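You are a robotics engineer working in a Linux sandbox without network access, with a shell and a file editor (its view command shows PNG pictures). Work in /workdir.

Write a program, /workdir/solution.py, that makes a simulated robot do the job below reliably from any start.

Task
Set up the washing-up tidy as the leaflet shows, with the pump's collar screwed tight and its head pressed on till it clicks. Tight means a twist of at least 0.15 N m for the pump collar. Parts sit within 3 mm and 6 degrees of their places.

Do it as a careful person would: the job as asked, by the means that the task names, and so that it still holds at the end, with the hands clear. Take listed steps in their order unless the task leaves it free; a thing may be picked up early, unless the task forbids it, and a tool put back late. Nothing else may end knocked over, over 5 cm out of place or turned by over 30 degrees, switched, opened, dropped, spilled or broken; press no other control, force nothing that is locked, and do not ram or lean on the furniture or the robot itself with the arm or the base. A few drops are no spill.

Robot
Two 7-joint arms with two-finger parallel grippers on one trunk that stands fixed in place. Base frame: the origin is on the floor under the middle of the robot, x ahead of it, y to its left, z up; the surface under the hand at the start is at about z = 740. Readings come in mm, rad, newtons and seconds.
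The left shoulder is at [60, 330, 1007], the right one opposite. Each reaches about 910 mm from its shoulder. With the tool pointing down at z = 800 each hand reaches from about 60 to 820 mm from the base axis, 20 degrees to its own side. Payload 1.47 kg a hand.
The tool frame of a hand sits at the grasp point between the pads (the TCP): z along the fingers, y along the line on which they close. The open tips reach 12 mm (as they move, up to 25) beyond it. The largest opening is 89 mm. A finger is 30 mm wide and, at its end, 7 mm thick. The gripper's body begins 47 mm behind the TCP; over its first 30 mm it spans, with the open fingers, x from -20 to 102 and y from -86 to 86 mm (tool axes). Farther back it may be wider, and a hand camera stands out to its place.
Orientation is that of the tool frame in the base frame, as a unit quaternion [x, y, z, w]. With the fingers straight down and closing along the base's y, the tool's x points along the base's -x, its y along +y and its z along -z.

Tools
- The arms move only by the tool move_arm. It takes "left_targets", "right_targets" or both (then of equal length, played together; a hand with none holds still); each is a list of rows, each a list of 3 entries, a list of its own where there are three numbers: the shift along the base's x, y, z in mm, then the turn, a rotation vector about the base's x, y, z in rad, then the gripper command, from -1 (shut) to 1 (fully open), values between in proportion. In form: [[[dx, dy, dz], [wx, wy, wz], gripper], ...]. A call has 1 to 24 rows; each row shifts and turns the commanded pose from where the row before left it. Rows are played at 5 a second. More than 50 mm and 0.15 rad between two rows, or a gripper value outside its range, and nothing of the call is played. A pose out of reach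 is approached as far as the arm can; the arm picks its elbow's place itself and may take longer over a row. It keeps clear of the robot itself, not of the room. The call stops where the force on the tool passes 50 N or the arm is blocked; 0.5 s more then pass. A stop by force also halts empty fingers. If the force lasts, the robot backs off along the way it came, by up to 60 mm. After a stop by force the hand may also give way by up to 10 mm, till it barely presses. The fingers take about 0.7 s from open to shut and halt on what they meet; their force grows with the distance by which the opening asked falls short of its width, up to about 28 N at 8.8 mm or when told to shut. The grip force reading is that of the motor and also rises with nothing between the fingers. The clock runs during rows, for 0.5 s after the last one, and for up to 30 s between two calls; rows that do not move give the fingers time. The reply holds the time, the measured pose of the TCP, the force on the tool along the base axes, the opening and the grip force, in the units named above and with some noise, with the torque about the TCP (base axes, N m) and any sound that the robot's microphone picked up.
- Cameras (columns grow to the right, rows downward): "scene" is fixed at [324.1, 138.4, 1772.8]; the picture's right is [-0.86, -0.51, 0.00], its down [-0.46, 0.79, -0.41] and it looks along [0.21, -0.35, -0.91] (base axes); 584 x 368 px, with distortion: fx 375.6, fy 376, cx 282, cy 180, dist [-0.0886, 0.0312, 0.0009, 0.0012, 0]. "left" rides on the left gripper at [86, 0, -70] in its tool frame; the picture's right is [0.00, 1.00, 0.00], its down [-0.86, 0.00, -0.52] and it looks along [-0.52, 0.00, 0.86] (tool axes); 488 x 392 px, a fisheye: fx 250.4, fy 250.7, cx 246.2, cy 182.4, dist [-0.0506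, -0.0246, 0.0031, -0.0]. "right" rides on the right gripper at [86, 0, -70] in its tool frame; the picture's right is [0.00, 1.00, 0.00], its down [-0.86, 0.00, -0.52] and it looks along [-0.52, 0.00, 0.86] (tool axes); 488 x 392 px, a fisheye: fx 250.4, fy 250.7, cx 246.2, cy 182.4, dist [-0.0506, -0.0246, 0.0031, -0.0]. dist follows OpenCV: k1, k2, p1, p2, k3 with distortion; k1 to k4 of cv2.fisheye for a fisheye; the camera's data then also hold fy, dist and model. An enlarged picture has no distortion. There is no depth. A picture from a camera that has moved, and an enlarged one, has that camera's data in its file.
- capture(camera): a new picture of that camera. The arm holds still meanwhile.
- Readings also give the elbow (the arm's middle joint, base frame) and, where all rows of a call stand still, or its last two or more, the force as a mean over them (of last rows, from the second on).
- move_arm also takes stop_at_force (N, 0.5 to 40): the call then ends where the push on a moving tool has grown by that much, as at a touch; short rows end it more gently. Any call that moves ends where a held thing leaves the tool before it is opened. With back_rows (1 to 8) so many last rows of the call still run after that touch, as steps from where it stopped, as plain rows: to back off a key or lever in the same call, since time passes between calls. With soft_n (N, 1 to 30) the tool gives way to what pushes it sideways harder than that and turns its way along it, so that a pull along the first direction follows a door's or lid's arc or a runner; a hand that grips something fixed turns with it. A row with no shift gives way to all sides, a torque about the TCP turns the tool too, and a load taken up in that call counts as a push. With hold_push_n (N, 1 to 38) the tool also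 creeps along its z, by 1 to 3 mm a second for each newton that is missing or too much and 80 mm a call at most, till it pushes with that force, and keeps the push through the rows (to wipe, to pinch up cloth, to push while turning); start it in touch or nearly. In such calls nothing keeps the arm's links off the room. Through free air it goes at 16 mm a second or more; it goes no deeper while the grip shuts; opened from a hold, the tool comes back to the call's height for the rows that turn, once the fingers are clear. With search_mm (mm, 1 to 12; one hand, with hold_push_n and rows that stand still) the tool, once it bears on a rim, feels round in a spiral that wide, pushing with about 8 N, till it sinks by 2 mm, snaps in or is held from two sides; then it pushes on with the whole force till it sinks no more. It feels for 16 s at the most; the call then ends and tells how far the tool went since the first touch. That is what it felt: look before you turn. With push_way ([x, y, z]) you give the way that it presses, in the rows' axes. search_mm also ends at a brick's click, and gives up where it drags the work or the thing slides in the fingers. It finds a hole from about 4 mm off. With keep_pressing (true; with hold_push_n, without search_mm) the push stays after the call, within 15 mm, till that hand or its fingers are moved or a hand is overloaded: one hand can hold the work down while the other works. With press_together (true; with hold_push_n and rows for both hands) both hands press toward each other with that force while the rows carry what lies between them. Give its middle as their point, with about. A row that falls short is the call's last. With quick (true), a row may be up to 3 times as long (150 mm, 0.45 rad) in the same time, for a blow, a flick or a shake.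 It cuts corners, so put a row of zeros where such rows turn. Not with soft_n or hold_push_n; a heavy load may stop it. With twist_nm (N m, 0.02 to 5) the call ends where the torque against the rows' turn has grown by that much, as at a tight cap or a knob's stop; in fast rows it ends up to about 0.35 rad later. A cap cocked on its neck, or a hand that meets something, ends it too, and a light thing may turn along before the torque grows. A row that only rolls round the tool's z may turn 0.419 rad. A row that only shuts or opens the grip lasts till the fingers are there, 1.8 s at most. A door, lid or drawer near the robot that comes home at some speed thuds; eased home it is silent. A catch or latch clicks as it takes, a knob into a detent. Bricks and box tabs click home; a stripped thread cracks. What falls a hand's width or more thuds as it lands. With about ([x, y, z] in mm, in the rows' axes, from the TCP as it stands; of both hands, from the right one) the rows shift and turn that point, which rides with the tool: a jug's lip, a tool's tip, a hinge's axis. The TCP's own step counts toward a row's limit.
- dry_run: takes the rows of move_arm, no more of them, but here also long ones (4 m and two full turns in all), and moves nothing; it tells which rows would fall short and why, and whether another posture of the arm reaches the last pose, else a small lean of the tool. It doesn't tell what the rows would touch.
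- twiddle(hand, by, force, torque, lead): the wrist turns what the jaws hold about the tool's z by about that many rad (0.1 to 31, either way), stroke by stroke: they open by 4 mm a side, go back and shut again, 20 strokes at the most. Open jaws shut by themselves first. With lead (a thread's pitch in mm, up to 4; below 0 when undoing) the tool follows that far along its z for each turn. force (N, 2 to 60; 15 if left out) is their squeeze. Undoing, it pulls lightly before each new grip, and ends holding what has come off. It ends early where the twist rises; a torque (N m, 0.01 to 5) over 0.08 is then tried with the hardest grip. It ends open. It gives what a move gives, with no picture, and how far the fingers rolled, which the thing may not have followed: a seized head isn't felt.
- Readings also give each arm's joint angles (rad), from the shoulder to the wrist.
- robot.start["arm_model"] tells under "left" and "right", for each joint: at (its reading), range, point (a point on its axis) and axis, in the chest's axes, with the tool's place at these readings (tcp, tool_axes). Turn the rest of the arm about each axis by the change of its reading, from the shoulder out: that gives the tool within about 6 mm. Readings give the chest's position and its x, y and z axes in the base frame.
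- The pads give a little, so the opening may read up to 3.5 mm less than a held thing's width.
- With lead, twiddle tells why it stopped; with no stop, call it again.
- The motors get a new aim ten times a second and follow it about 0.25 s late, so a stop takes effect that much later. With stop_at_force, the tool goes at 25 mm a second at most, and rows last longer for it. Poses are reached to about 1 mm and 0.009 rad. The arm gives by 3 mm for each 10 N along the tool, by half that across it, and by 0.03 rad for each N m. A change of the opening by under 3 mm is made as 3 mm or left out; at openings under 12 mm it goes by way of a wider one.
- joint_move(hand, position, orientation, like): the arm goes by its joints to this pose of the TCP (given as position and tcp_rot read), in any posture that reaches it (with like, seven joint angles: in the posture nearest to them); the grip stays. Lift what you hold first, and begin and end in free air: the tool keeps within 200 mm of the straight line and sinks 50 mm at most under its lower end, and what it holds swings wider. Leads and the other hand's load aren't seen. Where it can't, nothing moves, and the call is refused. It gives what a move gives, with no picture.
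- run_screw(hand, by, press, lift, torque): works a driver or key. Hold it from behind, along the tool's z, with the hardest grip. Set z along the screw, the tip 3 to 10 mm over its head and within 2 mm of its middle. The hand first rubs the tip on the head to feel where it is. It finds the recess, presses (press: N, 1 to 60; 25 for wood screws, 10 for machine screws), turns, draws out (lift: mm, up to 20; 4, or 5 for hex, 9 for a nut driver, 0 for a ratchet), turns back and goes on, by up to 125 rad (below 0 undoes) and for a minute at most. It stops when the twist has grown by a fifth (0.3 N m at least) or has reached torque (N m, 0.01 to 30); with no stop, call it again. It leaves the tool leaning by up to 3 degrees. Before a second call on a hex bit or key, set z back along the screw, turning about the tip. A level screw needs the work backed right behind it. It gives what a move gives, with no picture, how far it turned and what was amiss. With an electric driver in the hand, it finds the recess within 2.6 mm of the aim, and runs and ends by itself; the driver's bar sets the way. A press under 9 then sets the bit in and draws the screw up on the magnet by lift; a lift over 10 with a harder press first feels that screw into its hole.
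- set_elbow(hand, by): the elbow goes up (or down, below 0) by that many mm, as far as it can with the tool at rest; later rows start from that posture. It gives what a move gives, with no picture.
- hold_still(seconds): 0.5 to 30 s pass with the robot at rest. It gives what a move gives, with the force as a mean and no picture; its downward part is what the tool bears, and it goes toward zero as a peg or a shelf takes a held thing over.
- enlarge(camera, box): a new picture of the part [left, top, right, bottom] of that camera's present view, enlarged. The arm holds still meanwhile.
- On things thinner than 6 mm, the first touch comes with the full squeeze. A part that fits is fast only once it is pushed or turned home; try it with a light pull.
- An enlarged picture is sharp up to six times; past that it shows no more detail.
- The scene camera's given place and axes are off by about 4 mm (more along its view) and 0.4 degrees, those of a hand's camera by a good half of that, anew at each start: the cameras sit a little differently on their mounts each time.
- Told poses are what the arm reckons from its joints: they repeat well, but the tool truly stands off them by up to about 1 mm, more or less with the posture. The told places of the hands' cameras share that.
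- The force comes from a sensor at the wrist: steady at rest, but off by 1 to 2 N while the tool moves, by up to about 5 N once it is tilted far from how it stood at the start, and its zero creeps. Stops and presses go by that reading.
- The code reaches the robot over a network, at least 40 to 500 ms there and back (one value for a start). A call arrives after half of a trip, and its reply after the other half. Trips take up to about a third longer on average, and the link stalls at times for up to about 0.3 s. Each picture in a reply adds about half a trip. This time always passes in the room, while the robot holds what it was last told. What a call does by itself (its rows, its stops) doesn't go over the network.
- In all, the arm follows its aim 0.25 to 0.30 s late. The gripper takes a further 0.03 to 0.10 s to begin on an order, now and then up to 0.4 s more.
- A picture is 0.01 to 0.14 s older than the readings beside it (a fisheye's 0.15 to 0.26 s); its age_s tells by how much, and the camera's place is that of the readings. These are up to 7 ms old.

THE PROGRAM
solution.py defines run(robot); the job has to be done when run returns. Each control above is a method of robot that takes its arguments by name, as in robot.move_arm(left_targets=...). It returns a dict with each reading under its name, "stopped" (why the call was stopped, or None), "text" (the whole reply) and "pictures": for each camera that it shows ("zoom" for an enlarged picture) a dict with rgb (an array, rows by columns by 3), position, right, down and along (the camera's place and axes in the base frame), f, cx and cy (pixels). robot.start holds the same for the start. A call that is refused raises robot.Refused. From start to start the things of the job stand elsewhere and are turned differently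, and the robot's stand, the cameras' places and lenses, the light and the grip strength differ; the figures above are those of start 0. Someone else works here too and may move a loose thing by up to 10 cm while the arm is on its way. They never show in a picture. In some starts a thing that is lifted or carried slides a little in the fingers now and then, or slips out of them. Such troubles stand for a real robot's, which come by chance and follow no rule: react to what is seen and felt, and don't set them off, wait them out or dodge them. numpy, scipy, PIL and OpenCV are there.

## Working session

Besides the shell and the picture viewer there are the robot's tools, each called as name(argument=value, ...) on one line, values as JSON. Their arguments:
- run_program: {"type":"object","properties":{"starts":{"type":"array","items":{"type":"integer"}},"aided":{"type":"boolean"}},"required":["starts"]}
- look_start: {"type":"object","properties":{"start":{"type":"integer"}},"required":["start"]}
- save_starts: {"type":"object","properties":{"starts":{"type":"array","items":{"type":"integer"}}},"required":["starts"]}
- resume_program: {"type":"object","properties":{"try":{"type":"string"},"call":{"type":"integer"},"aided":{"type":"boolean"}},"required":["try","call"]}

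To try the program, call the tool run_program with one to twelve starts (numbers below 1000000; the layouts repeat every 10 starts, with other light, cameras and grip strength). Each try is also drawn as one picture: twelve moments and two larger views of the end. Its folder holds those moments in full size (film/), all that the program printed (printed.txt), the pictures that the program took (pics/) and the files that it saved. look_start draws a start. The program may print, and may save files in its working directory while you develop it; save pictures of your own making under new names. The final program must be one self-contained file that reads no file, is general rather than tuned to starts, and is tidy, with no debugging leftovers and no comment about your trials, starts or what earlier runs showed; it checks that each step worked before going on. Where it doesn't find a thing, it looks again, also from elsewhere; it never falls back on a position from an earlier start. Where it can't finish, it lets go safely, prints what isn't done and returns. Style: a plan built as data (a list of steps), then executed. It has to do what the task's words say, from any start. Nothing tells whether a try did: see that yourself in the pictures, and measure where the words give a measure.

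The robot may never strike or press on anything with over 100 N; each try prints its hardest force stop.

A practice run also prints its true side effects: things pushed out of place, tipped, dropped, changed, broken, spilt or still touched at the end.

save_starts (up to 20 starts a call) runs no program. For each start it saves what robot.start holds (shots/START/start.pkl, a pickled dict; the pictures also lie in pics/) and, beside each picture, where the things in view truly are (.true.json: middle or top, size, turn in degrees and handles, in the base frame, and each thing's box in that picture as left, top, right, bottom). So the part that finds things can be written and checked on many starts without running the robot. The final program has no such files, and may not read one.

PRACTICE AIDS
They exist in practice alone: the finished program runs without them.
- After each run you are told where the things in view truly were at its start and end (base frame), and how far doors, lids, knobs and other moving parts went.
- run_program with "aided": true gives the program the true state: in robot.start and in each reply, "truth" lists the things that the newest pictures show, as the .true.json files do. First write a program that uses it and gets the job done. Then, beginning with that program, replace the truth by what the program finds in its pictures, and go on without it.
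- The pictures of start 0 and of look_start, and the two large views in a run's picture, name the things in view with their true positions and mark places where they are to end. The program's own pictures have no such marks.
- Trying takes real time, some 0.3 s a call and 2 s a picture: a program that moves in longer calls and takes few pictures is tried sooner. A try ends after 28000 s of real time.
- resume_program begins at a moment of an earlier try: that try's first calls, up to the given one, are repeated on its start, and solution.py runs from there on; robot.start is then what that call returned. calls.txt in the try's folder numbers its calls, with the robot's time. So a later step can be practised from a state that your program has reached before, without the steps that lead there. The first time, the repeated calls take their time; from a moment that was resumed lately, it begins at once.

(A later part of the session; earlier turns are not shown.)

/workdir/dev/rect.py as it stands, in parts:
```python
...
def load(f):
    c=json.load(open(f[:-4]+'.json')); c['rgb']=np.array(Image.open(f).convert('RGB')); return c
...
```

run_program(starts=[1,2,3,5,6,7,8,9,10,12,17,18], aided=true)

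```text
start 1: the program ran to its end; ended at 65 s after 48 calls; force stops 0; side effects: none; picture: runs/015_start1/film.png
truly, at the start (base frame, mm): sponge cradle middle [492.0, -235.0, 771.0], turned 97.0 degrees; brush dish middle [616.0, -205.0, 763.0], turned -90.0 degrees; palm brush middle [698.0, -176.0, 786.0], turned -84.0 degrees; square flask middle [585.0, 205.0, 810.0], turned -5.0 degrees; pump barrel middle [651.0, 195.0, 823.0], turned -90.0 degrees; cloth rail middle [704.0, 0.0, 823.0], turned -90.0 degrees; pump collar middle [742.0, 175.0, 749.0], turned 40.0 degrees; pump head middle [672.0, 29.0, 761.0], turned 88.0 degrees; tidy tray middle [561.0, 10.0, 762.0], turned -90.0 degrees; tidy parts board middle [586.0, 10.0, 767.0], turned -90.0 degrees
truly, at the end (base frame, mm): sponge cradle middle [492.0, -235.0, 771.0], turned 97.0 degrees; brush dish middle [616.0, -205.0, 763.0], turned -90.0 degrees; palm brush middle [698.0, -176.0, 786.0], turned -84.0 degrees; square flask middle [585.0, 205.0, 810.0], turned -5.0 degrees; pump barrel middle [651.0, 195.0, 823.0], turned -90.0 degrees; cloth rail middle [704.0, 0.0, 823.0], turned -90.0 degrees; pump collar middle [742.0, 175.0, 749.0], turned 40.0 degrees; pump head middle [672.0, 29.0, 761.0], turned 88.0 degrees

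start 2: the program ran to its end; ended at 72 s after 47 calls; force stops 0; side effects: none; picture: runs/015_start2/film.png
truly, at the start (base frame, mm): sponge cradle middle [466.0, -341.0, 771.0], turned -111.0 degrees; brush dish middle [601.0, -260.0, 763.0], turned 168.0 degrees; palm brush middle [768.0, -261.0, 779.0], turned -13.0 degrees; square flask middle [561.0, 264.0, 766.0], turned -159.0 degrees; pump barrel middle [651.0, 95.0, 823.0], turned -90.0 degrees; cloth rail middle [704.0, -100.0, 823.0], turned -90.0 degrees; pump collar middle [688.0, -201.0, 759.0], turned 108.0 degrees; pump head middle [666.0, -62.0, 761.0], turned -90.0 degrees; tidy tray middle [561.0, -90.0, 762.0], turned -90.0 degrees; tidy parts board middle [586.0, -90.0, 767.0], turned -90.0 degrees
truly, at the end (base frame, mm): sponge cradle middle [466.0, -341.0, 771.0], turned -111.0 degrees; brush dish middle [601.0, -260.0, 763.0], turned 168.0 degrees; palm brush middle [768.0, -261.0, 779.0], turned -13.0 degrees; square flask middle [561.0, 264.0, 766.0], turned -159.0 degrees; pump barrel middle [651.0, 95.0, 823.0], turned -90.0 degrees; cloth rail middle [704.0, -100.0, 823.0], turned -90.0 degrees; pump collar middle [688.0, -201.0, 759.0], turned 108.0 degrees; pump head middle [666.0, -62.0, 761.0], turned -90.0 degrees
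   posture [ 1.02  0.04 -0.    1.82 -0.21  1.17 -2.05] got [ 0.9   0.04  0.13  1.82 -0.21  1.18 -2.05]

start 3: the program ran to its end; ended at 53 s after 45 calls; force stops 0; side effects: none; picture: runs/015_start3/film.png
truly, at the start (base frame, mm): sponge cradle middle [427.0, -84.0, 766.0], turned -132.0 degrees; brush dish middle [643.0, -241.0, 763.0], turned 75.0 degrees; palm brush middle [716.0, -176.0, 786.0], turned -117.0 degrees; square flask middle [541.0, 160.0, 810.0], turned -84.0 degrees; pump barrel middle [651.0, 145.0, 823.0], turned -90.0 degrees; cloth rail middle [704.0, -50.0, 823.0], turned -90.0 degrees; pump collar middle [709.0, 119.0, 759.0], turned 129.0 degrees; pump head middle [793.0, 23.0, 751.0], turned -173.0 degrees; tidy tray middle [561.0, -40.0, 762.0], turned -90.0 degrees; tidy parts board middle [586.0, -40.0, 767.0], turned -90.0 degrees
truly, at the end (base frame, mm): sponge cradle middle [427.0, -84.0, 766.0], turned -132.0 degrees; brush dish middle [643.0, -241.0, 763.0], turned 75.0 degrees; palm brush middle [716.0, -176.0, 786.0], turned -117.0 degrees; square flask middle [541.0, 160.0, 810.0], turned -84.0 degrees; pump barrel middle [651.0, 145.0, 823.0], turned -90.0 degrees; cloth rail middle [704.0, -50.0, 823.0], turned -90.0 degrees; pump collar middle [709.0, 119.0, 759.0], turned 129.0 degrees; pump head middle [793.0, 23.0, 751.0], turned -173.0 degrees; tidy leaflet middle [872.0, -318.0, 873.0], turned -90.0 degrees

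start 5: the program crashed; ended at 15 s after 10 calls; force stops 0; side effects: none; picture: runs/015_start5/film.png
truly, at the start (base frame, mm): sponge cradle middle [481.0, -46.0, 767.0], turned -85.0 degrees; brush dish middle [666.0, -305.0, 763.0], turned -90.0 degrees; palm brush middle [745.0, -281.0, 786.0], turned -127.0 degrees; square flask middle [638.0, 88.0, 810.0], turned 23.0 degrees; pump barrel middle [701.0, 95.0, 823.0], turned -90.0 degrees; cloth rail middle [754.0, -100.0, 823.0], turned -90.0 degrees; pump collar middle [711.0, -160.0, 759.0], turned -88.0 degrees; pump head middle [876.0, -22.0, 751.0], turned -7.0 degrees; tidy tray middle [611.0, -90.0, 762.0], turned -90.0 degrees
truly, at the end (base frame, mm): sponge cradle middle [481.0, -46.0, 767.0], turned -85.0 degrees; brush dish middle [666.0, -305.0, 763.0], turned -90.0 degrees; palm brush middle [745.0, -281.0, 786.0], turned -127.0 degrees; square flask middle [638.0, 88.0, 810.0], turned 23.0 degrees; pump barrel middle [701.0, 95.0, 823.0], turned -90.0 degrees; cloth rail middle [754.0, -100.0, 823.0], turned -90.0 degrees; pump collar middle [711.0, -160.0, 759.0], turned -88.0 degrees; pump head middle [876.0, -22.0, 751.0], turned -7.0 degrees
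Traceback (most recent call last):
  File "solution.py", line 1293, in run
    c=T.get('tidy tray',T['tidy parts board'])['centre']
                        ~^^^^^^^^^^^^^^^^^^^^
KeyError: 'tidy parts board'

start 6: the program ran to its end; ended at 56 s after 47 calls; force stops 0; side effects: none; picture: runs/015_start6/film.png
truly, at the start (base frame, mm): sponge cradle middle [479.0, -146.0, 771.0], turned -129.0 degrees; brush dish middle [616.0, -155.0, 763.0], turned -90.0 degrees; palm brush middle [689.0, -70.0, 786.0], turned -99.0 degrees; square flask middle [569.0, 290.0, 810.0], turned -85.0 degrees; pump barrel middle [651.0, 245.0, 823.0], turned -90.0 degrees; cloth rail middle [704.0, 50.0, 823.0], turned -90.0 degrees; pump collar middle [707.0, 265.0, 759.0], turned 93.0 degrees; pump head middle [789.0, 45.0, 751.0], turned 120.0 degrees; tidy tray middle [561.0, 60.0, 762.0], turned -90.0 degrees; tidy parts board middle [586.0, 60.0, 767.0], turned -90.0 degrees
truly, at the end (base frame, mm): sponge cradle middle [479.0, -146.0, 771.0], turned -129.0 degrees; brush dish middle [616.0, -155.0, 763.0], turned -90.0 degrees; palm brush middle [689.0, -70.0, 786.0], turned -99.0 degrees; square flask middle [569.0, 290.0, 810.0], turned -85.0 degrees; pump barrel middle [651.0, 245.0, 823.0], turned -90.0 degrees; cloth rail middle [704.0, 50.0, 823.0], turned -90.0 degrees; pump collar middle [707.0, 265.0, 759.0], turned 93.0 degrees; pump head middle [789.0, 45.0, 751.0], turned 120.0 degrees; tidy tray middle [561.0, 60.0, 762.0], turned -90.0 degrees; tidy parts board middle [586.0, 60.0, 767.0], turned -90.0 degrees; tidy leaflet middle [861.0, -223.0, 873.0], turned -86.0 degrees
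   posture [ 0.2   0.08 -0.    1.65 -0.13  1.64 -2.5 ] got [ 0.35  0.09 -0.15  1.65 -0.12  1.64 -2.5 ]

start 7: the program ran to its end; ended at 59 s after 45 calls; force stops 0; side effects: none; picture: runs/015_start7/film.png
truly, at the start (base frame, mm): sponge cradle middle [424.0, -158.0, 766.0], turned -159.0 degrees; brush dish middle [616.0, -255.0, 763.0], turned -90.0 degrees; palm brush middle [680.0, -238.0, 786.0], turned -85.0 degrees; square flask middle [625.0, 314.0, 766.0], turned 121.0 degrees; pump barrel middle [651.0, 145.0, 823.0], turned -90.0 degrees; cloth rail middle [704.0, -50.0, 823.0], turned -90.0 degrees; pump collar middle [789.0, 20.0, 749.0], turned -152.0 degrees; pump head middle [715.0, 156.0, 761.0], turned -70.0 degrees; tidy tray middle [561.0, -40.0, 762.0], turned -90.0 degrees; tidy parts board middle [586.0, -40.0, 767.0], turned -90.0 degrees
truly, at the end (base frame, mm): sponge cradle middle [424.0, -158.0, 766.0], turned -159.0 degrees; brush dish middle [616.0, -255.0, 763.0], turned -90.0 degrees; palm brush middle [680.0, -238.0, 786.0], turned -85.0 degrees; square flask middle [625.0, 314.0, 766.0], turned 121.0 degrees; pump barrel middle [651.0, 145.0, 823.0], turned -90.0 degrees; cloth rail middle [704.0, -50.0, 823.0], turned -90.0 degrees; pump collar middle [789.0, 20.0, 749.0], turned -152.0 degrees; pump head middle [715.0, 156.0, 761.0], turned -70.0 degrees; tidy leaflet middle [844.0, -309.0, 873.0], turned -88.0 degrees

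start 8: the program ran to its end; ended at 50 s after 45 calls; force stops 0; side effects: none; picture: runs/015_start8/film.png
truly, at the start (base frame, mm): sponge cradle middle [489.0, -425.0, 766.0], turned -47.0 degrees; brush dish middle [718.0, -357.0, 763.0], turned 129.0 degrees; palm brush middle [765.0, -246.0, 778.0], turned -94.0 degrees; square flask middle [576.0, 22.0, 810.0], turned -85.0 degrees; pump barrel middle [651.0, 45.0, 823.0], turned -90.0 degrees; cloth rail middle [704.0, -150.0, 823.0], turned -90.0 degrees; pump collar middle [746.0, 65.0, 749.0], turned -171.0 degrees; pump head middle [663.0, -200.0, 761.0], turned 109.0 degrees; red tape gun middle [390.0, 594.0, 769.0], turned 10.0 degrees; tidy tray middle [561.0, -140.0, 762.0], turned -90.0 degrees; brown carton right top flap middle [448.0, 815.0, 744.0], turned to -0.0 degrees (shut 90.0, open 0.0); tidy parts board middle [586.0, -140.0, 767.0], turned -90.0 degrees; brown carton back top flap middle [452.0, 845.0, 751.0], turned to 0.0 degrees (shut 90.0, open 0.0); brown carton right wall middle [366.0, 815.0, 744.0], turned to 2.0 degrees (shut 90.0, open 0.0); brown carton back wall middle [366.0, 845.0, 751.0], turned to 178.0 degrees (shut 90.0, open 0.0); carton leaflet middle [754.0, 860.0, 873.0], turned -90.0 degrees
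truly, at the end (base frame, mm): sponge cradle middle [489.0, -425.0, 766.0], turned -47.0 degrees; brush dish middle [718.0, -357.0, 763.0], turned 129.0 degrees; palm brush middle [765.0, -246.0, 778.0], turned -94.0 degrees; square flask middle [576.0, 22.0, 810.0], turned -85.0 degrees; pump barrel middle [651.0, 45.0, 823.0], turned -90.0 degrees; cloth rail middle [704.0, -150.0, 823.0], turned -90.0 degrees; pump collar middle [746.0, 65.0, 749.0], turned -171.0 degrees; pump head middle [663.0, -200.0, 761.0], turned 109.0 degrees; tidy tray middle [561.0, -140.0, 762.0], turned -90.0 degrees; tidy parts board middle [586.0, -140.0, 767.0], turned -90.0 degrees; tidy leaflet middle [873.0, -398.0, 873.0], turned -90.0 degrees
truly, parts that move: brown carton right top flap turns from 90 (shut) to 0 (open) degrees: -0 at the start, -0 to -0 on the way, -0 at the end; brown carton back top flap turns from 90 (shut) to 0 (open) degrees: 0 at the start, 0 to 0 on the way, 0 at the end; brown carton right wall turns from 90 (shut) to 0 (open) degrees: 2 at the start, 2 to 2 on the way, 2 at the end; brown carton back wall turns from 90 (shut) to 0 (open) degrees: 178 at the start, 178 to 178 on the way, 178 at the end

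start 9: the program ran to its end; ended at 67 s after 47 calls; force stops 0; side effects: none; picture: runs/015_start9/film.png
truly, at the start (base frame, mm): sponge cradle middle [444.0, 2.0, 770.0], turned -113.0 degrees; brush dish middle [616.0, -205.0, 763.0], turned -90.0 degrees; palm brush middle [671.0, -140.0, 786.0], turned -90.0 degrees; square flask middle [629.0, 371.0, 766.0], turned 75.0 degrees; pump barrel middle [651.0, 195.0, 823.0], turned -90.0 degrees; cloth rail middle [704.0, 0.0, 823.0], turned -90.0 degrees; pump collar middle [709.0, 212.0, 759.0], turned -3.0 degrees; pump head middle [666.0, 38.0, 761.0], turned -90.0 degrees; tidy tray middle [561.0, 10.0, 762.0], turned -90.0 degrees; tidy parts board middle [586.0, 10.0, 767.0], turned -90.0 degrees; red tape gun middle [390.0, 744.0, 769.0], turned 10.0 degrees
truly, at the end (base frame, mm): sponge cradle middle [444.0, 2.0, 770.0], turned -113.0 degrees; brush dish middle [616.0, -205.0, 763.0], turned -90.0 degrees; palm brush middle [671.0, -140.0, 786.0], turned -90.0 degrees; square flask middle [629.0, 371.0, 766.0], turned 75.0 degrees; pump barrel middle [651.0, 195.0, 823.0], turned -90.0 degrees; cloth rail middle [704.0, 0.0, 823.0], turned -90.0 degrees; pump collar middle [709.0, 212.0, 759.0], turned -3.0 degrees; pump head middle [666.0, 38.0, 761.0], turned -90.0 degrees; tidy tray middle [561.0, 10.0, 762.0], turned -90.0 degrees; tidy parts board middle [586.0, 10.0, 767.0], turned -90.0 degrees
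   posture [ 0.25  0.07 -0.    1.67 -0.24  1.56  1.82] got [ 0.36  0.08 -0.12  1.66 -0.23  1.57  1.81]

start 10: the program ran to its end; ended at 57 s after 45 calls; force stops 0; side effects: none; picture: runs/015_start10/film.png
truly, at the start (base frame, mm): sponge cradle middle [460.0, -304.0, 771.0], turned 124.0 degrees; brush dish middle [616.0, -305.0, 763.0], turned -90.0 degrees; palm brush middle [766.0, -261.0, 773.0], turned -93.0 degrees; square flask middle [546.0, 151.0, 810.0], turned -166.0 degrees; pump barrel middle [651.0, 95.0, 823.0], turned -90.0 degrees; cloth rail middle [704.0, -100.0, 823.0], turned -90.0 degrees; pump collar middle [803.0, -93.0, 749.0], turned -58.0 degrees; pump head middle [748.0, 75.0, 751.0], turned -24.0 degrees; red tape gun middle [390.0, 644.0, 769.0], turned 10.0 degrees; tidy tray middle [561.0, -90.0, 762.0], turned -90.0 degrees; tidy parts board middle [586.0, -90.0, 767.0], turned -90.0 degrees
truly, at the end (base frame, mm): sponge cradle middle [460.0, -304.0, 771.0], turned 124.0 degrees; brush dish middle [616.0, -305.0, 763.0], turned -90.0 degrees; palm brush middle [766.0, -261.0, 773.0], turned -93.0 degrees; square flask middle [546.0, 151.0, 810.0], turned -166.0 degrees; pump barrel middle [651.0, 95.0, 823.0], turned -90.0 degrees; cloth rail middle [704.0, -100.0, 823.0], turned -90.0 degrees; pump collar middle [803.0, -93.0, 749.0], turned -58.0 degrees; pump head middle [748.0, 75.0, 751.0], turned -24.0 degrees; tidy leaflet middle [883.0, -353.0, 873.0], turned -90.0 degrees; tidy tray middle [561.0, -90.0, 762.0], turned -90.0 degrees; tidy parts board middle [586.0, -90.0, 767.0], turned -90.0 degrees

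start 12: the program ran to its end; ended at 59 s after 46 calls; force stops 0; side effects: none; picture: runs/015_start12/film.png
truly, at the start (base frame, mm): sponge cradle middle [466.0, -341.0, 771.0], turned -111.0 degrees; brush dish middle [601.0, -260.0, 763.0], turned 168.0 degrees; palm brush middle [768.0, -261.0, 779.0], turned -13.0 degrees; square flask middle [561.0, 264.0, 766.0], turned -159.0 degrees; pump barrel middle [651.0, 95.0, 823.0], turned -90.0 degrees; cloth rail middle [704.0, -100.0, 823.0], turned -90.0 degrees; pump collar middle [688.0, -201.0, 759.0], turned 108.0 degrees; pump head middle [666.0, -62.0, 761.0], turned -90.0 degrees; tidy tray middle [561.0, -90.0, 762.0], turned -90.0 degrees; tidy parts board middle [586.0, -90.0, 767.0], turned -90.0 degrees
truly, at the end (base frame, mm): sponge cradle middle [466.0, -341.0, 771.0], turned -111.0 degrees; brush dish middle [601.0, -260.0, 763.0], turned 168.0 degrees; palm brush middle [768.0, -261.0, 779.0], turned -13.0 degrees; square flask middle [561.0, 264.0, 766.0], turned -159.0 degrees; pump barrel middle [651.0, 95.0, 823.0], turned -90.0 degrees; cloth rail middle [704.0, -100.0, 823.0], turned -90.0 degrees; pump collar middle [688.0, -201.0, 759.0], turned 108.0 degrees; pump head middle [666.0, -62.0, 761.0], turned -90.0 degrees; tidy leaflet middle [877.0, -368.0, 873.0], turned -89.0 degrees

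start 17: the program ran to its end; ended at 55 s after 45 calls; force stops 0; side effects: none; picture: runs/015_start17/film.png
truly, at the start (base frame, mm): sponge cradle middle [424.0, -158.0, 766.0], turned -159.0 degrees; brush dish middle [616.0, -255.0, 763.0], turned -90.0 degrees; palm brush middle [680.0, -238.0, 786.0], turned -85.0 degrees; square flask middle [625.0, 314.0, 766.0], turned 121.0 degrees; pump barrel middle [651.0, 145.0, 823.0], turned -90.0 degrees; cloth rail middle [704.0, -50.0, 823.0], turned -90.0 degrees; pump collar middle [789.0, 20.0, 749.0], turned -152.0 degrees; pump head middle [715.0, 156.0, 761.0], turned -70.0 degrees; tidy tray middle [561.0, -40.0, 762.0], turned -90.0 degrees; tidy parts board middle [586.0, -40.0, 767.0], turned -90.0 degrees
truly, at the end (base frame, mm): sponge cradle middle [424.0, -158.0, 766.0], turned -159.0 degrees; brush dish middle [616.0, -255.0, 763.0], turned -90.0 degrees; palm brush middle [680.0, -238.0, 786.0], turned -85.0 degrees; square flask middle [625.0, 314.0, 766.0], turned 121.0 degrees; pump barrel middle [651.0, 145.0, 823.0], turned -90.0 degrees; cloth rail middle [704.0, -50.0, 823.0], turned -90.0 degrees; pump collar middle [789.0, 20.0, 749.0], turned -152.0 degrees; pump head middle [715.0, 156.0, 761.0], turned -70.0 degrees; tidy leaflet middle [844.0, -309.0, 873.0], turned -88.0 degrees

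start 18: the program ran to its end; ended at 67 s after 46 calls; force stops 0; side effects: none; picture: runs/015_start18/film.png
truly, at the start (base frame, mm): sponge cradle middle [489.0, -425.0, 766.0], turned -47.0 degrees; brush dish middle [718.0, -357.0, 763.0], turned 129.0 degrees; palm brush middle [765.0, -246.0, 778.0], turned -94.0 degrees; square flask middle [576.0, 22.0, 810.0], turned -85.0 degrees; pump barrel middle [651.0, 45.0, 823.0], turned -90.0 degrees; cloth rail middle [704.0, -150.0, 823.0], turned -90.0 degrees; pump collar middle [746.0, 65.0, 749.0], turned -171.0 degrees; pump head middle [663.0, -200.0, 761.0], turned 109.0 degrees; tidy tray middle [561.0, -140.0, 762.0], turned -90.0 degrees; tidy parts board middle [586.0, -140.0, 767.0], turned -90.0 degrees
truly, at the end (base frame, mm): sponge cradle middle [489.0, -425.0, 766.0], turned -47.0 degrees; brush dish middle [718.0, -357.0, 763.0], turned 129.0 degrees; palm brush middle [765.0, -246.0, 778.0], turned -94.0 degrees; square flask middle [576.0, 22.0, 810.0], turned -85.0 degrees; pump barrel middle [651.0, 45.0, 823.0], turned -90.0 degrees; cloth rail middle [704.0, -150.0, 823.0], turned -90.0 degrees; pump collar middle [746.0, 65.0, 749.0], turned -171.0 degrees; pump head middle [663.0, -200.0, 761.0], turned 109.0 degrees; tidy leaflet middle [873.0, -398.0, 873.0], turned -90.0 degrees
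```

```bash
cd /workdir; cat > /tmp/t.py <<'E'
import pickle,glob,numpy as np,cv2
from PIL import Image
ims=[]
for f in sorted(glob.glob('runs/01[45]_start*/data.pkl'),key=lambda f:int(f.split('start')[1].split('/')[0])):
    D,T=pickle.load(open(f,'rb'))
    out=[]
    for d in D:
        if d['tag']=='wide':
            rgb=d['pic']['rgb']; m=np.median(rgb.reshape(-1,3),axis=0); out.append((d['hand'],m.tolist(),round(d['pic']['f']))); ims.append(cv2.resize(rgb,(270,270),interpolation=cv2.INTER_AREA))
    print(f.split('/')[1],len(D),out,[int(np.median(d['pic']['rgb'][...,1])) for d in D[2:]])
ims+= [np.zeros_like(ims[0])]*(-len(ims)%7)
Image.fromarray(np.vstack([np.hstack(ims[i:i+7]) for i in range(0,len(ims),7)])).save('/tmp/m.png')
E
python3 /tmp/t.py
```

```text
014_start0 14 [('left', [103.0, 102.0, 93.0], 169), ('right', [101.0, 101.0, 92.0], 238)] [99, 93, 72, 93, 120, 99, 97, 93, 97, 107, 119, 112]
015_start1 14 [('left', [133.0, 132.0, 118.0], 169), ('right', [94.0, 93.0, 83.0], 238)] [89, 99, 83, 73, 118, 108, 87, 96, 93, 102, 124, 116]
015_start2 14 [('left', [109.0, 97.0, 83.0], 169), ('right', [129.0, 119.0, 102.0], 238)] [101, 84, 86, 72, 105, 95, 92, 100, 76, 93, 96, 106]
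015_start3 14 [('left', [125.0, 121.0, 107.0], 169), ('right', [118.0, 116.0, 103.0], 237)] [95, 97, 79, 61, 117, 113, 93, 84, 98, 109, 108, 122]
014_start4 14 [('left', [121.0, 121.0, 112.0], 169), ('right', [107.0, 103.0, 93.0], 238)] [106, 97, 86, 71, 112, 116, 95, 96, 103, 100, 132, 123]
015_start6 14 [('left', [131.0, 126.0, 108.0], 169), ('right', [115.0, 111.0, 98.0], 238)] [104, 114, 94, 129, 130, 114, 97, 104, 108, 78, 120, 121]
015_start7 14 [('left', [107.0, 108.0, 96.0], 169), ('right', [118.0, 109.0, 93.0], 238)] [94, 96, 75, 75, 126, 117, 93, 81, 85, 115, 107, 114]
015_start8 14 [('left', [157.0, 148.0, 124.0], 238), ('right', [147.0, 137.0, 115.0], 238)] [123, 125, 100, 124, 156, 157, 120, 110, 112, 118, 154, 122]
015_start9 14 [('left', [113.0, 109.0, 93.0], 237), ('right', [113.0, 111.0, 94.0], 238)] [102, 107, 94, 84, 113, 111, 100, 101, 103, 73, 126, 106]
015_start10 14 [('left', [145.0, 139.0, 125.0], 237), ('right', [131.0, 136.0, 128.0], 238)] [123, 118, 90, 116, 149, 138, 115, 104, 118, 139, 124, 128]
015_start12 14 [('left', [167.0, 157.0, 135.0], 169), ('right', [147.0, 131.0, 107.0], 238)] [124, 131, 95, 120, 175, 147, 106, 134, 130, 154, 165, 163]
015_start17 14 [('left', [107.0, 100.0, 84.0], 169), ('right', [99.0, 93.0, 79.0], 238)] [87, 87, 73, 58, 105, 99, 78, 90, 79, 95, 92, 99]
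015_start18 14 [('left', [135.0, 132.0, 120.0], 169), ('right', [137.0, 127.0, 111.0], 238)] [123, 104, 94, 118, 137, 128, 104, 109, 108, 111, 132, 135]
```

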